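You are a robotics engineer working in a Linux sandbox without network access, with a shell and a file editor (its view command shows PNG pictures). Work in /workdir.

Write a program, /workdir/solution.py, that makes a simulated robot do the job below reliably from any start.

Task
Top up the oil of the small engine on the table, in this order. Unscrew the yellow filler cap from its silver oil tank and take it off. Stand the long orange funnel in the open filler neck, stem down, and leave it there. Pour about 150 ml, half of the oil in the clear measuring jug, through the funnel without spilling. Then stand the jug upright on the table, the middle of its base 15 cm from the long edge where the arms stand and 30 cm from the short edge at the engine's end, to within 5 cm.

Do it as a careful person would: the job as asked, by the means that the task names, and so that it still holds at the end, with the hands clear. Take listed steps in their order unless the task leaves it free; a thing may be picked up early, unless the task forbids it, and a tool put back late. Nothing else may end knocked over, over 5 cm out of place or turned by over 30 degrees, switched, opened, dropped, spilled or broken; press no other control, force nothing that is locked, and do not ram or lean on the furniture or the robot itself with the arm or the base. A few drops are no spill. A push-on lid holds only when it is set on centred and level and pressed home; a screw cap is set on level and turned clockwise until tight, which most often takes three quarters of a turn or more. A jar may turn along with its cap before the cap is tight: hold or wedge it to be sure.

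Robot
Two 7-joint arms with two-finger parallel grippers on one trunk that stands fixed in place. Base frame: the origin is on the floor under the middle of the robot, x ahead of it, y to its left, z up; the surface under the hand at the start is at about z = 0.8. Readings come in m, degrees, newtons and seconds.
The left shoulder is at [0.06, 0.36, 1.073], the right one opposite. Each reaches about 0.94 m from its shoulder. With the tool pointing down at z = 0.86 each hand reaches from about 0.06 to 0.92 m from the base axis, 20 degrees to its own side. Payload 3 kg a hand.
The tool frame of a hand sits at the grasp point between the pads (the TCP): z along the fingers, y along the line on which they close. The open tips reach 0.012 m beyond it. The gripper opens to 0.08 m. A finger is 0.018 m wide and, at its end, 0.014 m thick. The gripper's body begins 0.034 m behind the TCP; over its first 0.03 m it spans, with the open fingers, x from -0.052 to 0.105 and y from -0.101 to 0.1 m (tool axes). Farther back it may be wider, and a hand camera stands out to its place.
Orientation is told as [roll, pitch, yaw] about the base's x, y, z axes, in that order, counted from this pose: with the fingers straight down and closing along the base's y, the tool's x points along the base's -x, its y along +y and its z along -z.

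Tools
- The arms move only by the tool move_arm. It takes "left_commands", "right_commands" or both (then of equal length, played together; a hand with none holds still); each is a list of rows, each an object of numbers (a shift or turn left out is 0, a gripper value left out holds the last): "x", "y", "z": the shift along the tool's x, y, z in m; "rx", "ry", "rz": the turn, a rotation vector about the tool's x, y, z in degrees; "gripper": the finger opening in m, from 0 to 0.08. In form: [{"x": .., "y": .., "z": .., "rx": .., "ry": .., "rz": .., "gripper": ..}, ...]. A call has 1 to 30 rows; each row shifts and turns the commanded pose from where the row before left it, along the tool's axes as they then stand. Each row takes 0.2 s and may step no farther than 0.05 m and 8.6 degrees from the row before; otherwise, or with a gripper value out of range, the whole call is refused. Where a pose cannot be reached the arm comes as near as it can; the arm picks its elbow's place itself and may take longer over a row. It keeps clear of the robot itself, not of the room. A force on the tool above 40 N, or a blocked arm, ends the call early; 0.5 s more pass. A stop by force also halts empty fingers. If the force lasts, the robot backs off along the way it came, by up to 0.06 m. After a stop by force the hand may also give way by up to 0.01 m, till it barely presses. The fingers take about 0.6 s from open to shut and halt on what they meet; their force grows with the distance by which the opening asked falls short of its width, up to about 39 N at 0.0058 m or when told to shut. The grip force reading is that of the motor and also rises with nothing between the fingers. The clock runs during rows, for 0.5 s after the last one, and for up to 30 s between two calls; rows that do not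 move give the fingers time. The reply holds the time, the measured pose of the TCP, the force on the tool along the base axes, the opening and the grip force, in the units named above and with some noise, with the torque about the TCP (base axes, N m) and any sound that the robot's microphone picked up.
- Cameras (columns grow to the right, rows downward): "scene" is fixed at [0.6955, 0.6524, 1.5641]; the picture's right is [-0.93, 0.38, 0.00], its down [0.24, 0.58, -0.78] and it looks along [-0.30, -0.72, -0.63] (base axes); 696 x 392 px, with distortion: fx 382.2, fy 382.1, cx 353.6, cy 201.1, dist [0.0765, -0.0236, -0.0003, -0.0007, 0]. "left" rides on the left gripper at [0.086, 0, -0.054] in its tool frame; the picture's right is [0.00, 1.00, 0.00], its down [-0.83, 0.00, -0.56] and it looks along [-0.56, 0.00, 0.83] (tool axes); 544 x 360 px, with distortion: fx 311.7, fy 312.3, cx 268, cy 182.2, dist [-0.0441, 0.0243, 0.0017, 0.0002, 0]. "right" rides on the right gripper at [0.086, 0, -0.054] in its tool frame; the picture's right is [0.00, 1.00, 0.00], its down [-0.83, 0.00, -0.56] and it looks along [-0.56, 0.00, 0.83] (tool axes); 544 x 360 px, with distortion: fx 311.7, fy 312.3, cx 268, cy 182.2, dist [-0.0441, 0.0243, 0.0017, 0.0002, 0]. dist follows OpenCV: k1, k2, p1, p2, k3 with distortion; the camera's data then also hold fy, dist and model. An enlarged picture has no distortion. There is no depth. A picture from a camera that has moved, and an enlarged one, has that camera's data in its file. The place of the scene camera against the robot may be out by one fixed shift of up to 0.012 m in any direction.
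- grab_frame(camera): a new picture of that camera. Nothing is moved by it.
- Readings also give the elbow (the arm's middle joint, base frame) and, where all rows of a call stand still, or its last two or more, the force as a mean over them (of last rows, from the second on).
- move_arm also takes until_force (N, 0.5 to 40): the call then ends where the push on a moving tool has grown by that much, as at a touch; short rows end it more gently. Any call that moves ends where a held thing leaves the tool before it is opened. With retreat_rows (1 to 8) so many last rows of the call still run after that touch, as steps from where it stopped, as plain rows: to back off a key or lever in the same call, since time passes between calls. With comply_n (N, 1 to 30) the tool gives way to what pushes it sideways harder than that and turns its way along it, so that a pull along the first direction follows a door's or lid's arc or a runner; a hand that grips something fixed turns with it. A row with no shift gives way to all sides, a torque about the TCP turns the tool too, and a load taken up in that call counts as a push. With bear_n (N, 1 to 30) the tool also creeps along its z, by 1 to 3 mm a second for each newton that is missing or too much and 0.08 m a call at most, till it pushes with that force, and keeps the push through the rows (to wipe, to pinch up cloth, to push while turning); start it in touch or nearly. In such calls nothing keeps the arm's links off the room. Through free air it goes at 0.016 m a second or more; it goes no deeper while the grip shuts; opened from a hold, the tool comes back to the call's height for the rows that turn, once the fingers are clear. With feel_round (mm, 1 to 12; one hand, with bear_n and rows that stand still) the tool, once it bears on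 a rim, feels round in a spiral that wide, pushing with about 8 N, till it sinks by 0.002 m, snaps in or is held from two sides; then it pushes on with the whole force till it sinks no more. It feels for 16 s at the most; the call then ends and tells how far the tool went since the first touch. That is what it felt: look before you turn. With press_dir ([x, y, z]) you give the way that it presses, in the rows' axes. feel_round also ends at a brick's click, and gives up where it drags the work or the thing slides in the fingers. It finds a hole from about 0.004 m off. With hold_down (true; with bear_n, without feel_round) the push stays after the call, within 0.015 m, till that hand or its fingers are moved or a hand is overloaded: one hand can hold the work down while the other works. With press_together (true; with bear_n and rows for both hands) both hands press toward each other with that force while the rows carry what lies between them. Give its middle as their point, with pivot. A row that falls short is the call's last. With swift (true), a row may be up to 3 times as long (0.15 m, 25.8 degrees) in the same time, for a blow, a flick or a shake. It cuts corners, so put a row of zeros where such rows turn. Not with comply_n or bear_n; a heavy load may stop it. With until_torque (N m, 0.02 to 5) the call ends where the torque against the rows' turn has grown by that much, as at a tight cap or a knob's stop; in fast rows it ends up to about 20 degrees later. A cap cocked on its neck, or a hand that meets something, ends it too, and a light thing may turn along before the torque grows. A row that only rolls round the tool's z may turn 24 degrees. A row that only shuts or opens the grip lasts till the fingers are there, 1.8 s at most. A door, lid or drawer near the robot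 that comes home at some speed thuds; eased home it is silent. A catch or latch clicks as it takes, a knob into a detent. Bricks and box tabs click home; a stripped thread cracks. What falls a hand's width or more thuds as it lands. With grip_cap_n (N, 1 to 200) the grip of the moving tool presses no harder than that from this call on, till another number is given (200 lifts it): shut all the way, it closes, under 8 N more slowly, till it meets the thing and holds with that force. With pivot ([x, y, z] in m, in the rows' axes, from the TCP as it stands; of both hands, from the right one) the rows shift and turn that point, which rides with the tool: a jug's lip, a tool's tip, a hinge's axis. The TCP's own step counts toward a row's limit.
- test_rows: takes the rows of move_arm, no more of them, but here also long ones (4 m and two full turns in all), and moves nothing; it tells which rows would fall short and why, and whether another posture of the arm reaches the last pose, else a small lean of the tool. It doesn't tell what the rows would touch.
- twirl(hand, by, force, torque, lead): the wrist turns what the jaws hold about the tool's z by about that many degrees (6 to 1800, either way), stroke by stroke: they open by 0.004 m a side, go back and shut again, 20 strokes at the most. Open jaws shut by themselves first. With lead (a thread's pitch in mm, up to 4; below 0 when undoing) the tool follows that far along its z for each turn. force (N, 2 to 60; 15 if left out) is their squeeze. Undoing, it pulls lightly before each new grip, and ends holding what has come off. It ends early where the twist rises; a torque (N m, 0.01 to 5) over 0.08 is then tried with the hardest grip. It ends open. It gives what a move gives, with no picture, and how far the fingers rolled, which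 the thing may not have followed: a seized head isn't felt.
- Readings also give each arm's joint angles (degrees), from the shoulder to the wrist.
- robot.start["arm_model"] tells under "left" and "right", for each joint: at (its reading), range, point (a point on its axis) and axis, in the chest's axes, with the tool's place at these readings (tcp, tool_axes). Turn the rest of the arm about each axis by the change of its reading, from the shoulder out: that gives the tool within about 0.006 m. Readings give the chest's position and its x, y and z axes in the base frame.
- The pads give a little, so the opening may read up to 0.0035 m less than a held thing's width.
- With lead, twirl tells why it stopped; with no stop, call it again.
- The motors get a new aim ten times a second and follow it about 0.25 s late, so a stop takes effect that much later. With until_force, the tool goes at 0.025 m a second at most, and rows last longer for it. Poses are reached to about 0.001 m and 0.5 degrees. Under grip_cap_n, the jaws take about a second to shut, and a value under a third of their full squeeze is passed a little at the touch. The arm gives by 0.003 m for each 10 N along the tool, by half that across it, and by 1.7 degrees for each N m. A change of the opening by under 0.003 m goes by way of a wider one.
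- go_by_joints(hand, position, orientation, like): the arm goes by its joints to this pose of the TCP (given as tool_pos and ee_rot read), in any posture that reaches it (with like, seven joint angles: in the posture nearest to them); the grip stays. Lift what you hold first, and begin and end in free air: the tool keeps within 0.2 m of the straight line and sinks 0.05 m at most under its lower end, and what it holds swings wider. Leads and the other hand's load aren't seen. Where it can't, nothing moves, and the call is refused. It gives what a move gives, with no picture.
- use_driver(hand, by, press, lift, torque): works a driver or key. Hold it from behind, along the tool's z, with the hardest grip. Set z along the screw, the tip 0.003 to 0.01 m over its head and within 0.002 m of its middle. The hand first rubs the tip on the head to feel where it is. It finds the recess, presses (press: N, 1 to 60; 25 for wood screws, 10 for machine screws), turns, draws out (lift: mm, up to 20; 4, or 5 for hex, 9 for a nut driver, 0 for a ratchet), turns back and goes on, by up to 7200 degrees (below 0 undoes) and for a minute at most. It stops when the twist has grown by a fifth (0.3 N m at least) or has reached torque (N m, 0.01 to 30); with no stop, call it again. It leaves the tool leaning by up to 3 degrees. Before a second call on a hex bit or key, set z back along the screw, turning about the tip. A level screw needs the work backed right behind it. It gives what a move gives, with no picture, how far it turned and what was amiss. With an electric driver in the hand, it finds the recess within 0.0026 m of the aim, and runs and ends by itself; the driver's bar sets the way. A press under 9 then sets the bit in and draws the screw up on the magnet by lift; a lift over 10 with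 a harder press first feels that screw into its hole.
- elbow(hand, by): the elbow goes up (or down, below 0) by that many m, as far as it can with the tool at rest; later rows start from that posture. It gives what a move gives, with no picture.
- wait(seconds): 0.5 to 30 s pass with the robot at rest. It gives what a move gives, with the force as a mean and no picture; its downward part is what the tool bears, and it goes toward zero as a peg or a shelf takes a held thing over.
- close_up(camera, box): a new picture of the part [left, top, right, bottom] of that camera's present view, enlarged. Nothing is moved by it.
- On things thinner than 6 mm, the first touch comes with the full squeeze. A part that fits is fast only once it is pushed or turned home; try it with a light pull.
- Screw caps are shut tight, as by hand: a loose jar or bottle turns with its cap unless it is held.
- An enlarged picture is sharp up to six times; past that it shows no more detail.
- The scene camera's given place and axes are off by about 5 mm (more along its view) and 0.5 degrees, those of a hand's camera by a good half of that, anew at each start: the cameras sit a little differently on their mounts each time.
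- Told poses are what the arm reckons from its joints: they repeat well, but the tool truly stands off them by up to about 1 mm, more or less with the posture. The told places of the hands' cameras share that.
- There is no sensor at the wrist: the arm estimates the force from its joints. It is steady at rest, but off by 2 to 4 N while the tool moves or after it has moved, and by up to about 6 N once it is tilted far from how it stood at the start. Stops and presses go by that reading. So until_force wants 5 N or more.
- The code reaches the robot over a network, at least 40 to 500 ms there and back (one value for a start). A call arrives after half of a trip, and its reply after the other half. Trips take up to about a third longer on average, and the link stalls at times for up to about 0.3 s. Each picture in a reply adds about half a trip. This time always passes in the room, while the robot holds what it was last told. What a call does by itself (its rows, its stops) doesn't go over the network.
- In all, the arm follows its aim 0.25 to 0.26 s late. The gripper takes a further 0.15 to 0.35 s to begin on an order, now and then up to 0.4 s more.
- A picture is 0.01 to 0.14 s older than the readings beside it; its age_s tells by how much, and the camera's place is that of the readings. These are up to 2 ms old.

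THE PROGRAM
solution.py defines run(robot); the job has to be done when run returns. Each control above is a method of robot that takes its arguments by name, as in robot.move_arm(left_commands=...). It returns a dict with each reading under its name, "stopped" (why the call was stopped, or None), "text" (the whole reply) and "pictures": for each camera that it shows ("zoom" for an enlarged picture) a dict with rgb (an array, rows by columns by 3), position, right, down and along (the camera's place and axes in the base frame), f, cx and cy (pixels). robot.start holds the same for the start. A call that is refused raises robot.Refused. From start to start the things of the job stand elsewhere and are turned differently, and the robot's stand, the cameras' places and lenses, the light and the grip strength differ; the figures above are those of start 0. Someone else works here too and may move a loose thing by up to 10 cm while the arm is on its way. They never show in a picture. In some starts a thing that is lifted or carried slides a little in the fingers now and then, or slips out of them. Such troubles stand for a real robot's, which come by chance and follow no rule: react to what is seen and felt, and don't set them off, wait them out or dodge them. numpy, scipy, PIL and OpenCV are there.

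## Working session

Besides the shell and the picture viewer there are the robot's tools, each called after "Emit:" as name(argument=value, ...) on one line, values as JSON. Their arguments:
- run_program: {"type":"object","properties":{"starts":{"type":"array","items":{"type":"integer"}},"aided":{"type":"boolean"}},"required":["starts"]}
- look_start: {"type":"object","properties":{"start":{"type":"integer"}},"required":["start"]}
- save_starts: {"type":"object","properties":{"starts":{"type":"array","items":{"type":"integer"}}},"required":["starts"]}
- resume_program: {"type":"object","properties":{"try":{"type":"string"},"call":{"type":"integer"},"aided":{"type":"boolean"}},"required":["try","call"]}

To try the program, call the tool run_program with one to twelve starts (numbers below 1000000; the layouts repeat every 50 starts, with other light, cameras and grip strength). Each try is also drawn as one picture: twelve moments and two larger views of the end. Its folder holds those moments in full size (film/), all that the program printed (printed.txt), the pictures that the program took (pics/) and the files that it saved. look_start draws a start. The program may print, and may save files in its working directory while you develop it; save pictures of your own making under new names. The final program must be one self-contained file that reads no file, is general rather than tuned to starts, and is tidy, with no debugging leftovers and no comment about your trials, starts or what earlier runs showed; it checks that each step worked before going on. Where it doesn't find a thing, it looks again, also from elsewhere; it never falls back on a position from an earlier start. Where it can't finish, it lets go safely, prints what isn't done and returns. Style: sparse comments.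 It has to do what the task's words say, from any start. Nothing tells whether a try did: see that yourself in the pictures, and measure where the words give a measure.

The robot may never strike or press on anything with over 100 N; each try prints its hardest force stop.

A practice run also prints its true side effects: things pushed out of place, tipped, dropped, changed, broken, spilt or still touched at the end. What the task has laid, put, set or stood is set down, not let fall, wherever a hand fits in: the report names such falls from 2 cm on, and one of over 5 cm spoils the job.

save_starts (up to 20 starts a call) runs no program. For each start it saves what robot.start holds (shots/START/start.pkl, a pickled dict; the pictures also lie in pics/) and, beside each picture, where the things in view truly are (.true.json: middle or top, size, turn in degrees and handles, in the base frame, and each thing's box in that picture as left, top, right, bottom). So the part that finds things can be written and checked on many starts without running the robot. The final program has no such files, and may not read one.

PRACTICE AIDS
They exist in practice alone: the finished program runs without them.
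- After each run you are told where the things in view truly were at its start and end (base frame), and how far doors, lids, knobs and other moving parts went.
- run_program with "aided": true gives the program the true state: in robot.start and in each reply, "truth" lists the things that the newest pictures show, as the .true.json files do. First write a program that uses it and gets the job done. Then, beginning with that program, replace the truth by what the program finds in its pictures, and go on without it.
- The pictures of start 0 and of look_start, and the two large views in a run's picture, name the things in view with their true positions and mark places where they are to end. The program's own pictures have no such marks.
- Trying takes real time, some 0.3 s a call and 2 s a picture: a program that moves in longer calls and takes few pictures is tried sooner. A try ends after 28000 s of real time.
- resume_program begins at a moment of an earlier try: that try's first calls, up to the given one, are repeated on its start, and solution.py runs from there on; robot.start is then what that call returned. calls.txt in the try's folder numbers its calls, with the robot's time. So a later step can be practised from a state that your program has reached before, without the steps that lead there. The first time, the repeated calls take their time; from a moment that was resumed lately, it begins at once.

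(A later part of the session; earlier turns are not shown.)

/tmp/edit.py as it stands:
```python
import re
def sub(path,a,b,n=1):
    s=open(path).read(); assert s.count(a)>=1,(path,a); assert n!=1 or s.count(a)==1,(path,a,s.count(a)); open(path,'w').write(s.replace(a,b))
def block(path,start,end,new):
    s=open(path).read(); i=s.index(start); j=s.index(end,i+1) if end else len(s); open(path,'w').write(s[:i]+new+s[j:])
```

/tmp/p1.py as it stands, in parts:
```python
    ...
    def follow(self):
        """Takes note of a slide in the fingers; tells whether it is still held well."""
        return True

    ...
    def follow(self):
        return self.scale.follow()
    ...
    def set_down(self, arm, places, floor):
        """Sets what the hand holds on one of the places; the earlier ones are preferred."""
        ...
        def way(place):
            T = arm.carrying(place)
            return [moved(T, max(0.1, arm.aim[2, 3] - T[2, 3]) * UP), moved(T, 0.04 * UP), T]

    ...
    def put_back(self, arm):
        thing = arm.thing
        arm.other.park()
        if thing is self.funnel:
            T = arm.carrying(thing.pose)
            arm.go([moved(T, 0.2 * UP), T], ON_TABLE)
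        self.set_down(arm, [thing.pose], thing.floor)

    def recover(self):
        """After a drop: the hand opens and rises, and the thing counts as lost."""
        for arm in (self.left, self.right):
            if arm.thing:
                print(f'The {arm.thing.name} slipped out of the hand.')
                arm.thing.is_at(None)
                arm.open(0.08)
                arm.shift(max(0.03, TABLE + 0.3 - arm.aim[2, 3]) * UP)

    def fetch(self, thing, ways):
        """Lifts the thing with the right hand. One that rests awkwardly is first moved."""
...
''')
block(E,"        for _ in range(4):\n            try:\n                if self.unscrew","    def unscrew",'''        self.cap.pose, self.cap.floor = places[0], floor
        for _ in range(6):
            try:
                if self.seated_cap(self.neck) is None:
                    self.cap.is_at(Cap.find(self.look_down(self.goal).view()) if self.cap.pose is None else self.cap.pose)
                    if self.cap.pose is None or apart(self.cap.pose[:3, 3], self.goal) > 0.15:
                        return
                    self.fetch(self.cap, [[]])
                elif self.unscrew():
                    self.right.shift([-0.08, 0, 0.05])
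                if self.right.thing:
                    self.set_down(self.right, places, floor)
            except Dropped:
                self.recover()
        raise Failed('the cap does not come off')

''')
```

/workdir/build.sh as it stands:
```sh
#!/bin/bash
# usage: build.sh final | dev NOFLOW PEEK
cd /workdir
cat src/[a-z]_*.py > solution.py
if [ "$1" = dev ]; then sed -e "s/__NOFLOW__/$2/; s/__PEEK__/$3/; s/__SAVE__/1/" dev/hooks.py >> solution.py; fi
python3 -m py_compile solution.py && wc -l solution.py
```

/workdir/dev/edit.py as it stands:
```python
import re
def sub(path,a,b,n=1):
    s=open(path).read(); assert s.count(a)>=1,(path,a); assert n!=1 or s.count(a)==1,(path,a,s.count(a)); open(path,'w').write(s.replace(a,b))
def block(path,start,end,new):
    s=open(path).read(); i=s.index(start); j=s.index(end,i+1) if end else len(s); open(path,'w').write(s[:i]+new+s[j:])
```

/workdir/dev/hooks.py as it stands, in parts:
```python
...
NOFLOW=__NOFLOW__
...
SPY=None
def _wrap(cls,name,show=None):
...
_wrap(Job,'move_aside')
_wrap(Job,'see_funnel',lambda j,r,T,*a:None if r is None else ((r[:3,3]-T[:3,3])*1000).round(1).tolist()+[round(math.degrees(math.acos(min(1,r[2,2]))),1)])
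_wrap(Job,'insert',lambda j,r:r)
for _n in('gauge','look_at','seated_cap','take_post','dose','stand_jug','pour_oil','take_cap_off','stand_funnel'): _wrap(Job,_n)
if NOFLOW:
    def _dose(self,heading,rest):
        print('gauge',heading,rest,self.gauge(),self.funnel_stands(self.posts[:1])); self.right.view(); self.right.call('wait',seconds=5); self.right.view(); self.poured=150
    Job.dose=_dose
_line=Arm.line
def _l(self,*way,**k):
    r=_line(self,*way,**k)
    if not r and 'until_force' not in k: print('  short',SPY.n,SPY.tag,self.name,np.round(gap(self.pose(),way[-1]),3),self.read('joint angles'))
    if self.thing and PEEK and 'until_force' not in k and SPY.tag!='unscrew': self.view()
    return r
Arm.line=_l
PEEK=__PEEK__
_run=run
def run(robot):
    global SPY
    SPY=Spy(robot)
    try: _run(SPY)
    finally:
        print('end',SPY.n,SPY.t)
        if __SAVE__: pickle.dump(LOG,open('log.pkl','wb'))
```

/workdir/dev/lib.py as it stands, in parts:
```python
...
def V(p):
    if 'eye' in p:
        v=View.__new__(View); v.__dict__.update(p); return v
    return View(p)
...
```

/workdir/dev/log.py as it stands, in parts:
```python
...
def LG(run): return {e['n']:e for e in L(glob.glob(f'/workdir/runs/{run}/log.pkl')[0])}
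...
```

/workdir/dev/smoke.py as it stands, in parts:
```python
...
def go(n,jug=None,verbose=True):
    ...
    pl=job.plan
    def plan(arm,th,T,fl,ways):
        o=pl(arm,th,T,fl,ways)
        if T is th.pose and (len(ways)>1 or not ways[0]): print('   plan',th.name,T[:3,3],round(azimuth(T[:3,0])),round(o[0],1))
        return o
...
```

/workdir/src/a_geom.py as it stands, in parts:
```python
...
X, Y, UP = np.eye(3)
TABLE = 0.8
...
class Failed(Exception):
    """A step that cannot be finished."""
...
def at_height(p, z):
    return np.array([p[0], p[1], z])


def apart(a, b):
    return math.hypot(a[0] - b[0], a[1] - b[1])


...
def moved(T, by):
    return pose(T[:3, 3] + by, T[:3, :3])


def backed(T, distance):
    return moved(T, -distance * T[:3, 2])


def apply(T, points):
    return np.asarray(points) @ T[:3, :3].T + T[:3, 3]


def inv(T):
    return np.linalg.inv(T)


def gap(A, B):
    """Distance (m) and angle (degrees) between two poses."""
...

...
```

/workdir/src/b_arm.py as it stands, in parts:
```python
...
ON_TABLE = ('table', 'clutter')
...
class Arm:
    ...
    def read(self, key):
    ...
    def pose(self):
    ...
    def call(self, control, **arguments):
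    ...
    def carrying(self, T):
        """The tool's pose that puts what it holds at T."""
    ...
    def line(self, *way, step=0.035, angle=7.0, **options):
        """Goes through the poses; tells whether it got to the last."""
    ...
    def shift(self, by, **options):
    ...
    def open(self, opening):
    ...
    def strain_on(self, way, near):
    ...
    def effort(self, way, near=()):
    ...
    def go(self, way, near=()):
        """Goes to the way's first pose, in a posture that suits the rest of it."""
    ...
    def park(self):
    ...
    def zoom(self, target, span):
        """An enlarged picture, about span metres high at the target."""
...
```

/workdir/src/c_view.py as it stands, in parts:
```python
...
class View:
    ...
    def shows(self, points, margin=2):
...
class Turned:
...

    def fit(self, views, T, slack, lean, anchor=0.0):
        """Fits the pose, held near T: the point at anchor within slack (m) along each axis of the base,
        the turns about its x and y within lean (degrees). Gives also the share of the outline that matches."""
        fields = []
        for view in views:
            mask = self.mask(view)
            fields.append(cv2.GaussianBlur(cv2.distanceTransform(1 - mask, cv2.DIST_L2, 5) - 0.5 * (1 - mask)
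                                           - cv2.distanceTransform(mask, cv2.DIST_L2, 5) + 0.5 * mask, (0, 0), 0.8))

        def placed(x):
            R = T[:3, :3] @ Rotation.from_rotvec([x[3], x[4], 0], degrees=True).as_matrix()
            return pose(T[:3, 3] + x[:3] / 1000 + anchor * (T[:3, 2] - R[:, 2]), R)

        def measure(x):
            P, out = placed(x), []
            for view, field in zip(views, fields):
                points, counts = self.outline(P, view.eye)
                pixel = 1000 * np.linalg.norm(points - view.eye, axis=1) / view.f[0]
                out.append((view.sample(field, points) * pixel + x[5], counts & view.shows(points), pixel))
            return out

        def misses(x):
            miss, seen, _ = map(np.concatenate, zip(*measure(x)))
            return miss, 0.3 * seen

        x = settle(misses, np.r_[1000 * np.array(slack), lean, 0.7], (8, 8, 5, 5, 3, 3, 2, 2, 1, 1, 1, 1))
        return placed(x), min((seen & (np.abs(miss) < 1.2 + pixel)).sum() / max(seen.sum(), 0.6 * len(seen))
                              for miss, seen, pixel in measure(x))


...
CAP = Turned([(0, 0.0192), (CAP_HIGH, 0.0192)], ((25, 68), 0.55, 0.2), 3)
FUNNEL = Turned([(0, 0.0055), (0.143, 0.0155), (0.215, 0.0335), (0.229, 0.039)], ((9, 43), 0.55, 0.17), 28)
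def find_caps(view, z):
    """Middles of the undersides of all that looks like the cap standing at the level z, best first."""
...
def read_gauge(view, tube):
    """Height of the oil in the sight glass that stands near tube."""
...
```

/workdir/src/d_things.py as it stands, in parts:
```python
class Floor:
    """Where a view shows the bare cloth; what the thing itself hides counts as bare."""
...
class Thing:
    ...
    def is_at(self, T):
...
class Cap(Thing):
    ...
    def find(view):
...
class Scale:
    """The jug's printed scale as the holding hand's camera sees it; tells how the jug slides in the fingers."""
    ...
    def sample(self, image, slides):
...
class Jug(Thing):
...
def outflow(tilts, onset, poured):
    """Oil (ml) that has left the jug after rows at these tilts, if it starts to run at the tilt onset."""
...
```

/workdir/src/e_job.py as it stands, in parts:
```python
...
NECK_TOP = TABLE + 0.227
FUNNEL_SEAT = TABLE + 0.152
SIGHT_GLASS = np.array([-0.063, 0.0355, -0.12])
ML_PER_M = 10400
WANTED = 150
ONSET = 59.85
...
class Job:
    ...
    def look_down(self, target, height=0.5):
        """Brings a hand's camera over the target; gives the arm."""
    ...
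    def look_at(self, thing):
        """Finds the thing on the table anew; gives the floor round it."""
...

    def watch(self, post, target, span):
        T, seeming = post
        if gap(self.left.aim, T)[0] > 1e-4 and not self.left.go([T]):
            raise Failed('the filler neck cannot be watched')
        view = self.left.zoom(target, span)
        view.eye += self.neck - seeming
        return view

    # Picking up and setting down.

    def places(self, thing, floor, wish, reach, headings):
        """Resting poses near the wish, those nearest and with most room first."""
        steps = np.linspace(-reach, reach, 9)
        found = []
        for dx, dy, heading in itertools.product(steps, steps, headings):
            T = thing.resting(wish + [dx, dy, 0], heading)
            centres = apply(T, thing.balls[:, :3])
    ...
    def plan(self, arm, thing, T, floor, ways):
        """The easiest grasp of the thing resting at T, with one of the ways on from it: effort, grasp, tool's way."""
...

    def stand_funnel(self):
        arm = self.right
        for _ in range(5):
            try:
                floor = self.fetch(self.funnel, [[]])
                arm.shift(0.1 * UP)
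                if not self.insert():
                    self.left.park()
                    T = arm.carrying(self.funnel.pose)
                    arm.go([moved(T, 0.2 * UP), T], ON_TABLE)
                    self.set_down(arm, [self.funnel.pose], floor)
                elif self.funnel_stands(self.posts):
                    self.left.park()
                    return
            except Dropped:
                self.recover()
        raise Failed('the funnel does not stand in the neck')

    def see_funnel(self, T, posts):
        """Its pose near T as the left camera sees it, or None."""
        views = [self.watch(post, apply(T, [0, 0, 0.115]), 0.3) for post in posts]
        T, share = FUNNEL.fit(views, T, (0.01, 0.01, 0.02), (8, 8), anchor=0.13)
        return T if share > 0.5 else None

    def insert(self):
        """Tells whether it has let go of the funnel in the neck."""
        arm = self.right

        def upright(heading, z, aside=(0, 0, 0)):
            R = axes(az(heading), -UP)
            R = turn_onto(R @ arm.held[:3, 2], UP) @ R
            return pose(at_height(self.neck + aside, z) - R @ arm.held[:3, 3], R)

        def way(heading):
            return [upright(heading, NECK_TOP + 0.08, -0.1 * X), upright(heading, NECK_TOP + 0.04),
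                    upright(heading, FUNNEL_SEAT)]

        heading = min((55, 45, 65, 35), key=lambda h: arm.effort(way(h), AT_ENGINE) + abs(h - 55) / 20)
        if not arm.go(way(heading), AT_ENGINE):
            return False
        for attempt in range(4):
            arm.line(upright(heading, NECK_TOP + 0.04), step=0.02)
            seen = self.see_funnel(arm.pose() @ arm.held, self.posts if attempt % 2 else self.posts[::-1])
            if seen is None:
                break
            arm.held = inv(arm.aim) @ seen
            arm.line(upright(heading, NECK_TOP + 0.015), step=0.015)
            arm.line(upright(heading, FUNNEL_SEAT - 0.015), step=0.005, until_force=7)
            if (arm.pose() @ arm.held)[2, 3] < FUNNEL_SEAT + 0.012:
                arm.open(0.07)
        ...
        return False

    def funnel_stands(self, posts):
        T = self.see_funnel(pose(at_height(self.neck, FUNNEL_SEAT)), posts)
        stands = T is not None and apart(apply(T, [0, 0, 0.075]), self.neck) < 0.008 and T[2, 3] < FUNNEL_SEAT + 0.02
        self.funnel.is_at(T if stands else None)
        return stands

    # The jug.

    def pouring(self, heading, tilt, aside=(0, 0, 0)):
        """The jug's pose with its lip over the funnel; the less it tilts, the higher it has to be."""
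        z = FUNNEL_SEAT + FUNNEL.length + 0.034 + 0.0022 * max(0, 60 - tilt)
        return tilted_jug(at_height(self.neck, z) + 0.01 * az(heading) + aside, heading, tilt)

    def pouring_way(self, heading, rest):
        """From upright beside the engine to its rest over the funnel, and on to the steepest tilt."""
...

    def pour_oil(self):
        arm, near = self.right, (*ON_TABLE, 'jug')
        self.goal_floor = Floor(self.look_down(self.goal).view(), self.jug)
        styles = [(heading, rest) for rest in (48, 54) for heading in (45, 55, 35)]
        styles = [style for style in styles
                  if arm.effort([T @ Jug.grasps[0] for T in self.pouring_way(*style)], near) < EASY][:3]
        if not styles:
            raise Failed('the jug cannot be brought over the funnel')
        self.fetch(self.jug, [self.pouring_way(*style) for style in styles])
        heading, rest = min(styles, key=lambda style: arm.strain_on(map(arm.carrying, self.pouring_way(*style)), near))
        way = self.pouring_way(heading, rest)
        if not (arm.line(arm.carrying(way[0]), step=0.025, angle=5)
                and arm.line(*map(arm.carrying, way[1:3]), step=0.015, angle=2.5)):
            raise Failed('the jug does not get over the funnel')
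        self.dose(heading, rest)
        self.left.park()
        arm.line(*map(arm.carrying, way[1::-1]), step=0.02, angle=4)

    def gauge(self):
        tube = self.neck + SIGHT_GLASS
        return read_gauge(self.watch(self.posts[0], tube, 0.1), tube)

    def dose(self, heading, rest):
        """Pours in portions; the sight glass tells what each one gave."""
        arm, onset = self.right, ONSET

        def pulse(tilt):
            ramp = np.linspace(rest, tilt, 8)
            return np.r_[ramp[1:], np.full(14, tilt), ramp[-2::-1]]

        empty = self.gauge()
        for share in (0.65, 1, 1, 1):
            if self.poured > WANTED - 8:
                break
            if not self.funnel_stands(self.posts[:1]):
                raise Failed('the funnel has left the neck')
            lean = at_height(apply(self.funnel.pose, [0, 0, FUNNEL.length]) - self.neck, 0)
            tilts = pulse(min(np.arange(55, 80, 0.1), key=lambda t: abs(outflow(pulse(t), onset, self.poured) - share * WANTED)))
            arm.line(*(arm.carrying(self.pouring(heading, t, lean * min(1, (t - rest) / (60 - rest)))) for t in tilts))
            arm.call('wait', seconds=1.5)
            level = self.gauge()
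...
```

```bash
cd /workdir && python3 - <<'EOF'
s=open('/tmp/p1.py').read()
s=s[:s.index('block(E,"        for _ in range(4):\\n            try:\\n                if self.unscrew"')]
s+='''
sub(E,"""                return
        raise Failed('the cap does not come off')
""","""                return self.clear_goal(places, floor)
        raise Failed('the cap does not come off')

    def clear_goal(self, places, floor):
        \\"\\"\\"A fallen cap is taken out of the jug's way.\\"\\"\\"
        for _ in range(3):
            seen = [] if self.cap.pose is not None else find_caps(self.look_down(self.goal).view(), TABLE)
            for p in seen[:1]:
                if apart(p, self.goal) < 0.15:
                    self.cap.is_at(pose(p))
                    try:
                        self.fetch(self.cap, [[]])
                        self.set_down(self.right, places, floor)
                    except (Dropped, Failed):
                        self.recover()
""")
'''
exec(s)
block(E,"    def clear_goal","    def unscrew",'''    def clear_goal(self, places, floor):
        """A fallen cap is taken out of the jug's way."""
        for _ in range(3):
            if self.cap.pose is not None:
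                return
            self.cap.is_at(Cap.find(self.look_down(self.goal).view()))
            if self.cap.pose is not None and apart(self.cap.pose[:3, 3], self.goal) < 0.15:
                try:
                    self.fetch(self.cap, [[]])
                    self.set_down(self.right, places, floor)
                except (Dropped, Failed):
                    self.recover()

''')
sub(E,'''                arm.open(0.08)
                arm.shift(max(0.03, TABLE + 0.3 - arm.aim[2, 3]) * UP)
''','''                arm.open(0.08)
                clear = backed(arm.aim, 0.08)
                arm.line(clear, moved(clear, max(0, TABLE + 0.3 - clear[2, 3]) * UP), step=0.02)
''')
block(E,"    def watch(","    # Picking up",'''    def watch(self, post, target, span):
        T, seeming = post
        if gap(self.left.aim, T)[0] > 1e-4 and not self.left.go([T]):
            return None
        view = self.left.zoom(target, span)
        view.eye += self.neck - seeming
        return view

''')
block(E,"    def stand_funnel","    def insert",'''    def stand_funnel(self):
        for _ in range(7):
            if self.funnel.pose is None and self.funnel_stands(self.posts):
                self.left.park()
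                return
            try:
                self.fetch(self.funnel, [[]])
                self.right.shift(0.1 * UP)
                if not self.insert():
                    self.put_back(self.right)
            except Dropped:
                self.recover()
        raise Failed('the funnel does not stand in the neck')

    def see_funnel(self, T, posts, anchor, slack):
        """Its pose near T as the left camera sees it, or None."""
        posts = sorted(posts, key=lambda post: gap(self.left.aim, post[0])[0])
        views = [self.watch(post, apply(T, [0, 0, 0.115]), 0.3) for post in posts]
        if all(views):
            T, share = FUNNEL.fit(views, T, (slack, slack, 0.02), (8, 8), anchor)
            return T if share > 0.5 else None

    def seated_funnel(self, posts):
        T = self.see_funnel(pose(at_height(self.neck, FUNNEL_SEAT)), posts, NECK_TOP - FUNNEL_SEAT, 0.001)
        if T is not None and apart(apply(T, [0, 0, 0.075]), self.neck) < 0.008 and T[2, 3] < FUNNEL_SEAT + 0.015:
            return T

    def funnel_stands(self, posts):
        self.funnel.is_at(self.seated_funnel(posts))
        return self.funnel.pose is not None

''')
block(E,"        for attempt in range(4):\n            arm.line(upright","    # The jug.",'''        for _ in range(4):
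            arm.line(upright(heading, NECK_TOP + 0.04), step=0.02)
            seen = self.see_funnel(arm.pose() @ arm.held, self.posts, 0.13, 0.01)
            if seen is None:
                break
            arm.held = inv(arm.aim) @ seen
            arm.line(upright(heading, NECK_TOP + 0.015), step=0.015)
            if arm.line(upright(heading, FUNNEL_SEAT + 0.015), step=0.005, until_force=8):
                arm.line(upright(heading, FUNNEL_SEAT - 0.025), step=0.002, until_force=7)
            if self.seated_funnel(self.posts) is not None:
                arm.open(0.07)
                self.funnel.is_at(None)
                clear = backed(arm.aim, 0.09)
                arm.line(clear, step=0.015)
                arm.line(moved(clear, [-0.08, 0, 0.13]))
                return True
        arm.line(*way(heading)[1::-1], step=0.02)
        return False

''')
block(E,"    def pour_oil","\n\ndef run(",'''    def pour_oil(self):
        arm, near = self.right, (*ON_TABLE, 'jug')
        styles = [(heading, rest) for rest in (48, 54) for heading in (45, 55, 35)]
        styles = [style for style in styles
                  if arm.effort([T @ Jug.grasps[0] for T in self.pouring_way(*style)], near) < HARD][:3]
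        if not styles:
            raise Failed('the jug cannot be brought over the funnel')
        for _ in range(4):
            if self.funnel.pose is None:
                self.stand_funnel()
            self.goal_floor = Floor(self.look_down(self.goal).view(), self.jug)
            try:
                self.fetch(self.jug, [self.pouring_way(*style) for style in styles])
                self.pour(*min(styles, key=lambda style: arm.strain_on(map(arm.carrying, self.pouring_way(*style)), near)))
                if self.poured > WANTED - 15:
                    return
                self.put_back(arm)
            except Dropped:
                self.recover()
        raise Failed(f'only {self.poured:.0f} ml have been poured')

    def pour(self, heading, rest):
        """Takes the jug over the funnel, pours if all is well there, and brings it back upright."""
        arm, reached = self.right, []
        for T, step, angle in zip(self.pouring_way(heading, rest), (0.025, 0.015, 0.015), (5, 2.5, 2.5)):
            if not (self.jug.follow() and arm.line(arm.carrying(T), step=step, angle=angle)):
                break
            reached.append(T)
        else:
            self.dose(heading, rest)
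        self.left.park()
        for T in reached[1::-1]:
            self.jug.follow()
            arm.line(arm.carrying(T), step=0.02, angle=4)

    def gauge(self):
        tube = self.neck + SIGHT_GLASS
        view = self.watch(self.posts[0], tube, 0.1)
        return view and read_gauge(view, tube)

    def dose(self, heading, rest):
        """Pours in portions; the sight glass tells what each one gave."""
        arm, onset = self.right, ONSET

        def pulse(tilt):
            ramp = np.linspace(rest, tilt, 8)
            return np.r_[ramp[1:], np.full(14, tilt), ramp[-2::-1]]

        if not self.poured:
            self.level_before = self.gauge()
        for share in (0.65, 1, 1, 1):
            held = arm.held
            if self.poured > WANTED - 8 or not (self.funnel_stands(self.posts[:1]) and self.jug.follow()):
                return
            onset = onset if arm.held is held else ONSET
            target = self.poured + share * (WANTED - self.poured)
            tilts = pulse(min(np.arange(55, 76, 0.1), key=lambda t: abs(outflow(pulse(t), onset, self.poured) - target)))
            lean = at_height(apply(self.funnel.pose, [0, 0, FUNNEL.length]) - self.neck, 0)
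            arm.line(*(arm.carrying(self.pouring(heading, t, lean * min(1, (t - rest) / (60 - rest)))) for t in tilts))
            arm.call('wait', seconds=1.5)
            level = self.gauge()
            if level and self.level_before:
                gained = (level - self.level_before) * ML_PER_M
                onset = min(onset + np.arange(-6, 6, 0.1), key=lambda o: abs(outflow(tilts, o, self.poured) - gained))
            self.poured = outflow(tilts, onset, self.poured)

    def stand_jug(self):
        places = self.places(self.jug, self.goal_floor, self.goal, 0.024, (45, 25, 65, 0, 90, -25, 115, -50))[:48]
        for _ in range(4):
            try:
                if not self.right.thing:
                    self.fetch(self.jug, [[moved(T, 0.1 * UP), T] for T in places[:8]])
                self.set_down(self.right, places, self.goal_floor)
            except Dropped:
                self.recover()
            self.look_at(self.jug)
            if apart(self.jug.pose[:3, 3], self.goal) < 0.034:
                return
        raise Failed('the jug does not stand on its place')

    def withdraw(self):
        for arm in (self.left, self.right):
            try:
                if arm.thing:
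                    self.put_back(arm)
            except Dropped:
                self.recover()
            arm.park()
''')
EOF
./build.sh final && python3 - <<'EOF'
exec(open('/workdir/dev/log.py').read())
for r in ['013_start4','013_start5','013_start51','013_start53','013_start8','013_start62']:
    g=LG(r)
    pics=[(n,e) for n,e in g.items() if e['tag']=='see_funnel' and 'pic' in e]
    posts=[(n,e) for n,e in g.items() if e['tag']=='take_post' and 'pic' in e]
    seem=[]
    for n,e in posts:
        T,sh=CAP.fit([V(e['pic'])],pose(e['neck']),(0.008,0.008,0.008),(0.05,0.05)); seem.append((np.array(e['pic']['position']),T[:3,3]))
    vs=[]
    for n,e in pics:
        v=V(e['pic']); s=min(seem,key=lambda q:np.linalg.norm(q[0]-v.eye))[1]; v.eye+=e['neck']-s; vs.append(v)
    neck=pics[-1][1]['neck']
    for name,views in (('two',vs[2:4]),('one',vs[4:5]),('oneb',vs[2:3]),('onec',vs[3:4])):
        if not views: continue
        for sl in (0.001,):
            T,sh=FUNNEL.fit(views,pose(at_height(neck,FUNNEL_SEAT)),(sl,sl,0.02),(8,8),NECK_TOP-FUNNEL_SEAT)
            print(r,name,sl,round(sh,2),((apply(T,[0,0,0.075])-at_height(neck,NECK_TOP))*1000).round(1),((apply(T,[0,0,FUNNEL.length])-neck)*1000)[:2].round(1))
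    t=[e['truth']['long funnel'] for n,e in g.items() if n>=pics[-1][0] and 'long funnel' in e['truth']][0]; c=[e['truth']['oil filler cap'] for e in g.values() if 'oil filler cap' in e['truth']][0]
    print('   truth',((np.array(t['centre'])-c['centre'])*1000).round(1),t.get('tilt'))
EOF
```

```text
1335 solution.py
013_start4 two 0.001 0.64 [ 0.5  0.3 -3.5] [1.8 1.7]
013_start4 one 0.001 0.67 [ 0.3  0.3 -3.8] [10.2 -3.4]
013_start4 oneb 0.001 0.65 [ 0.3  0.3 -3.7] [ 8.8 -3. ]
013_start4 onec 0.001 0.64 [ 0.5  0.  -3.2] [1.7 2.1]
   truth [-3.  5. 54.] 1
013_start5 two 0.001 0.55 [ 0.  -0.4 -1.4] [0.8 0. ]
013_start5 one 0.001 0.65 [-0.1 -0.3 -2.5] [ 5.2 -3. ]
013_start5 oneb 0.001 0.65 [-0.1 -0.3 -0.6] [ 4.5 -2.5]
013_start5 onec 0.001 0.6 [ 0.2 -0.1 -2.9] [ 0.9 -1.7]
   truth [-2.  5. 53.] 0
013_start51 two 0.001 0.65 [-0.3 -0.8 -2.1] [2.7 3.4]
013_start51 one 0.001 0.65 [-0.  -0.2 -1.9] [7.3 1.5]
013_start51 oneb 0.001 0.65 [-0.3 -0.6 -1.2] [6.7 0.6]
013_start51 onec 0.001 0.64 [-0.  -0.1 -3.3] [2.7 2.1]
   truth [-2.  6. 53.] 2
013_start53 two 0.001 0.64 [-0.3 -0.4 -2.7] [-0.2  1. ]
013_start53 one 0.001 0.65 [-0.2 -0.6 -2.6] [ 3.6 -1.4]
013_start53 oneb 0.001 0.65 [-0.2 -0.4 -2. ] [ 4.3 -2.1]
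013_start53 onec 0.001 0.64 [-0.2 -0.1 -3. ] [-0.1 -0.9]
   truth [-2.  6. 53.] 1
013_start8 two 0.001 0.64 [ 0.  -0.1 -3.9] [0.3 1.3]
013_start8 one 0.001 0.67 [-0.1 -0.3 -3.1] [ 8.4 -4.9]
013_start8 oneb 0.001 0.65 [ 0.  -0.1 -3.2] [ 8.6 -4.5]
013_start8 onec 0.001 0.64 [ 0.  -0.1 -3.6] [ 0.4 -0.7]
   truth [-3.  5. 53.] 0
013_start62 two 0.001 0.55 [ 0.2 -0.2 -2.5] [-1.3  1.2]
013_start62 oneb 0.001 0.65 [-0.  -0.2 -3.4] [ 4.6 -2.9]
013_start62 onec 0.001 0.65 [ 0.2 -0.1 -2.2] [-1.2 -0.6]
   truth [-5.  4. 53.] 1
```

```bash
cd /workdir && python3 - <<'EOF'
exec(open('/workdir/dev/edit.py').read())
C,Dd,E='/workdir/src/c_view.py','/workdir/src/d_things.py','/workdir/src/e_job.py'
sub(C,"lean, anchor=0.0):","lean, anchor=0.0, above=0.0):")
sub(C,'''        the turns about its x and y within lean (degrees). Gives also the share of the outline that matches."""''','''        the turns about its x and y within lean (degrees). Gives also the share of the outline that matches;
        only what is higher than above counts."""''')
sub(C,'''                out.append((view.sample(field, points) * pixel + x[5], counts & view.shows(points), pixel))''','''                counts &= view.shows(points) & (points[:, 2] > above)
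                out.append((view.sample(field, points) * pixel + x[5], counts, pixel))''')
EOF
cat > dev/f1.py <<'EOF'
exec(open('/workdir/dev/log.py').read())
for r in ['013_start4','013_start5','013_start51','013_start53','013_start8','013_start62']:
    g=LG(r)
    pics=[(n,e) for n,e in g.items() if e['tag']=='see_funnel' and 'pic' in e]
    posts=[(n,e) for n,e in g.items() if e['tag']=='take_post' and 'pic' in e]
    seem=[]
    for n,e in posts:
        T,sh=CAP.fit([V(e['pic'])],pose(e['neck']),(0.008,0.008,0.008),(0.05,0.05)); seem.append((np.array(e['pic']['position']),T[:3,3]))
    vs=[]
    for n,e in pics:
        v=V(e['pic']); s=min(seem,key=lambda q:np.linalg.norm(q[0]-v.eye))[1]; v.eye+=e['neck']-s; vs.append(v)
    neck=pics[-1][1]['neck']
    out=lambda T,sh:(round(sh,2),((apply(T,[0,0,0.075])-at_height(neck,NECK_TOP))*1000).round(1).tolist(),((apply(T,[0,0,FUNNEL.length])-neck)*1000)[:2].round(1).tolist())
    T2,sh=FUNNEL.fit(vs[2:4],pose(at_height(neck,FUNNEL_SEAT)),(.002,.002,0.02),(8,8),NECK_TOP-FUNNEL_SEAT,NECK_TOP+0.005)
    print(r,'two',out(T2,sh))
    e=pics[0][1]; s=e['st']; T0=e['aim']@e['held']
    print('     held',round(FUNNEL.fit(vs[:2],T0,(.01,.01,0.02),(8,8),0.13,NECK_TOP+0.005)[1],2))
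    for l in (8,1,0.4):
        print('     one',l,out(*FUNNEL.fit(vs[4:5] or vs[2:3],T2,(.002,.002,0.02),(l,l),NECK_TOP-FUNNEL_SEAT,NECK_TOP+0.005)))
EOF
python3 dev/f1.py
```

```text
013_start4 two (np.float64(0.91), [0.4, 0.5, -3.7], [1.9, 1.6])
     held 0.79
     one 8 (np.float64(0.94), [0.8, 0.4, -4.2], [8.8, -2.6])
     one 1 (np.float64(0.91), [1.2, 0.3, -5.1], [3.5, 1.0])
     one 0.4 (np.float64(0.91), [1.3, 0.3, -5.1], [2.9, 1.4])
013_start5 two (np.float64(0.83), [-0.1, -0.6, -1.7], [0.9, 0.1])
     held 0.87
     one 8 (np.float64(0.92), [0.1, -0.6, -2.7], [5.3, -3.0])
     one 1 (np.float64(0.92), [0.2, -0.7, -3.1], [1.5, -0.3])
     one 0.4 (np.float64(0.92), [0.2, -0.7, -3.1], [1.2, -0.1])
013_start51 two (np.float64(0.91), [-0.4, -1.1, -2.3], [2.8, 3.5])
     held 0.87
     one 8 (np.float64(0.92), [0.2, -0.5, -2.1], [6.8, 1.9])
     one 1 (np.float64(0.92), [0.4, -0.6, -2.3], [4.0, 3.8])
     one 0.4 (np.float64(0.92), [0.4, -0.6, -2.3], [3.7, 4.0])
013_start53 two (np.float64(0.91), [-0.4, -0.5, -2.8], [-0.2, 1.0])
     held 0.9
     one 8 (np.float64(0.92), [-0.2, -0.7, -2.8], [3.5, -1.2])
     one 1 (np.float64(0.92), [-0.0, -0.8, -2.9], [0.8, 0.6])
     one 0.4 (np.float64(0.92), [-0.0, -0.7, -3.0], [0.3, 0.9])
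013_start8 two (np.float64(0.91), [-0.1, 0.0, -4.1], [0.3, 1.2])
     held 0.87
     one 8 (np.float64(0.91), [-0.1, -0.3, -4.1], [4.6, -2.2])
     one 1 (np.float64(0.91), [0.1, -0.5, -4.5], [1.1, 0.3])
     one 0.4 (np.float64(0.91), [0.1, -0.5, -4.5], [0.6, 0.6])
013_start62 two (np.float64(0.77), [0.1, -0.2, -2.7], [-1.2, 1.1])
     held 0.9
     one 8 (np.float64(0.92), [0.3, -0.5, -3.6], [4.4, -2.7])
     one 1 (np.float64(0.92), [0.5, -0.5, -4.1], [-0.2, 0.3])
     one 0.4 (np.float64(0.92), [0.5, -0.5, -4.1], [-0.7, 0.7])
```

```bash
cd /workdir && python3 - <<'EOF'
exec(open('/workdir/dev/edit.py').read())
C,Dd,E='/workdir/src/c_view.py','/workdir/src/d_things.py','/workdir/src/e_job.py'
block(E,"    def see_funnel","    def insert",'''    def see_funnel(self, T, posts, slack, lean, anchor):
        """Its pose near T as the left camera sees it from the posts, or None."""
        posts = sorted(posts, key=lambda post: gap(self.left.aim, post[0])[0])
        views = [self.watch(post, apply(T, [0, 0, 0.115]), 0.3) for post in posts]
        if not all(views):
            return None
        T, share = FUNNEL.fit(views, T, (slack, slack, 0.02), (lean, lean), anchor, NECK_TOP + 0.005)
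        return T if share > 0.55 else None

    def seated_funnel(self, known=None):
        """Its pose if it stands in the neck, or None. Where its lean is known, one view will do."""
        depth = NECK_TOP - FUNNEL_SEAT
        if known is None:
            T = self.see_funnel(pose(at_height(self.neck, FUNNEL_SEAT)), self.posts, 0.002, 8, depth)
        else:
            T = self.see_funnel(known, self.posts[:1], 0.002, 1.5, depth)
        seated = T is not None and apart(apply(T, [0, 0, depth]), self.neck) < 0.008 and T[2, 3] < FUNNEL_SEAT + 0.012
        return T if seated else None

    def funnel_stands(self):
        self.funnel.is_at(self.seated_funnel(self.funnel.pose))
        return self.funnel.pose is not None

''')
sub(E,"self.funnel_stands(self.posts):","self.funnel_stands():")
sub(E,"self.funnel_stands(self.posts[:1])","self.funnel_stands()")
sub(E,"self.posts, 0.13, 0.01)","self.posts, 0.01, 8, 0.13)")
sub(E,"self.seated_funnel(self.posts)","self.seated_funnel()")
H='/workdir/dev/hooks.py'
sub(H,"self.funnel_stands(self.posts[:1])); self.right.view();","self.funnel_stands(),self.jug.follow());")
sub(H,"'stand_funnel'): _wrap(Job,_n)\n","""'stand_funnel'): _wrap(Job,_n)
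_fo=Scale.follow
def _f(self):
    s0=self.slide; r=_fo(self)
    if not r or self.slide is not s0: print('  slide',SPY.n,SPY.tag,r,self.slide)
    return r
Scale.follow=_f
_gr=Jug.gripped
def _g(self,arm):
    r=_gr(self,arm); print('  scale',round(self.scale.middle,1)); return r
Jug.gripped=_g
_ga=Job.gauge
def _gg(self):
    r=_ga(self)
    if not NOFLOW: print('  gauge',SPY.n,round(SPY.t),r,round(self.poured,1))
    return r
Job.gauge=_gg
""")
sub(H,"_wrap(Job,'see_funnel',lambda j,r,T,*a:None if r is None else ((r[:3,3]-T[:3,3])*1000).round(1).tolist()+[round(math.degrees(math.acos(min(1,r[2,2]))),1)])\n","""_sf=Job.see_funnel
def _s(self,T,*a):
    old=SPY.tag; SPY.tag='see_funnel'; r=_sf(self,T,*a); SPY.tag=old
    if r is None or gap(r,T)[0]>0.008 or gap(r,T)[1]>3: print('  see_funnel',SPY.n,old,r is not None and (((r[:3,3]-T[:3,3])*1000).round().tolist(),round(math.degrees(math.acos(min(1,r[2,2]))),1)))
    return r
Job.see_funnel=_s
""")
sub(H,"print('end',SPY.n,SPY.t)","print('end',SPY.n,SPY.t,'poured',SPY.job.poured)")
S='/workdir/dev/smoke.py'
sub(S,"    so=Arm","    Jug.gripped=lambda s,a:True; Jug.follow=lambda s:True\n    so=Arm")
sub(S,"def plan(arm,th,T,fl,ways):\n        o=pl(arm,th,T,fl,ways)","def plan(arm,th,T,ways):\n        o=pl(arm,th,T,ways)")
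EOF
./build.sh dev 1 0 && time python3 dev/smoke.py 0 1 3 12
```

```text
1433 solution.py
   set right cap [ 0.53 -0.04  0.8 ] 0
   plan funnel [0.479  0.18   0.8055] -152 0.3
   plan jug [0.3402 0.0979 0.8   ] 122 0.7
   set right jug [ 0.325 -0.15   0.8  ] 0
0 [ 0.7   -0.17   1.012] moves 25 4.7
   set right cap [ 0.59 -0.13  0.8 ] -45
   plan funnel [0.479  0.03   0.8055] -152 0.4
   plan jug [ 0.3847 -0.2217  0.8   ] -100 inf
   set left jug [ 0.3847 -0.2217  0.8   ] -45
   plan jug [ 0.3847 -0.2217  0.8   ] -45 1.2
   set right jug [ 0.325 -0.3    0.8  ] 0
1 [ 0.7   -0.32   1.012] moves 34 9.0
   set right cap [0.69 0.05 0.8 ] -45
   plan funnel [0.579  0.18   0.8055] -152 inf
   set left funnel [0.5097 0.1079 0.8055] 28
   plan funnel [0.5097 0.1079 0.8055] -152 1.1
   plan jug [ 0.4977 -0.0209  0.8   ] 145 0.8
   set right jug [ 0.425 -0.15   0.8  ] 45
3 [ 0.8   -0.17   1.012] moves 31 7.5
   set right cap [0.59 0.12 0.8 ] -45
   plan funnel [0.479  0.28   0.8055] -152 inf
   set left funnel [0.4242 0.1963 0.8055] 28
   plan funnel [0.4242 0.1963 0.8055] -152 0.3
   plan jug [0.318 0.059 0.8  ] -15 3.6
   set left jug [0.318 0.059 0.8  ] 0
   plan jug [0.318 0.059 0.8  ] 0 1.6
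   set right jug [ 0.325 -0.05   0.8  ] 45
12 [ 0.7   -0.07   1.012] moves 36 10.7
real	0m32.192s
user	0m32.194s
sys	0m0.186s
```

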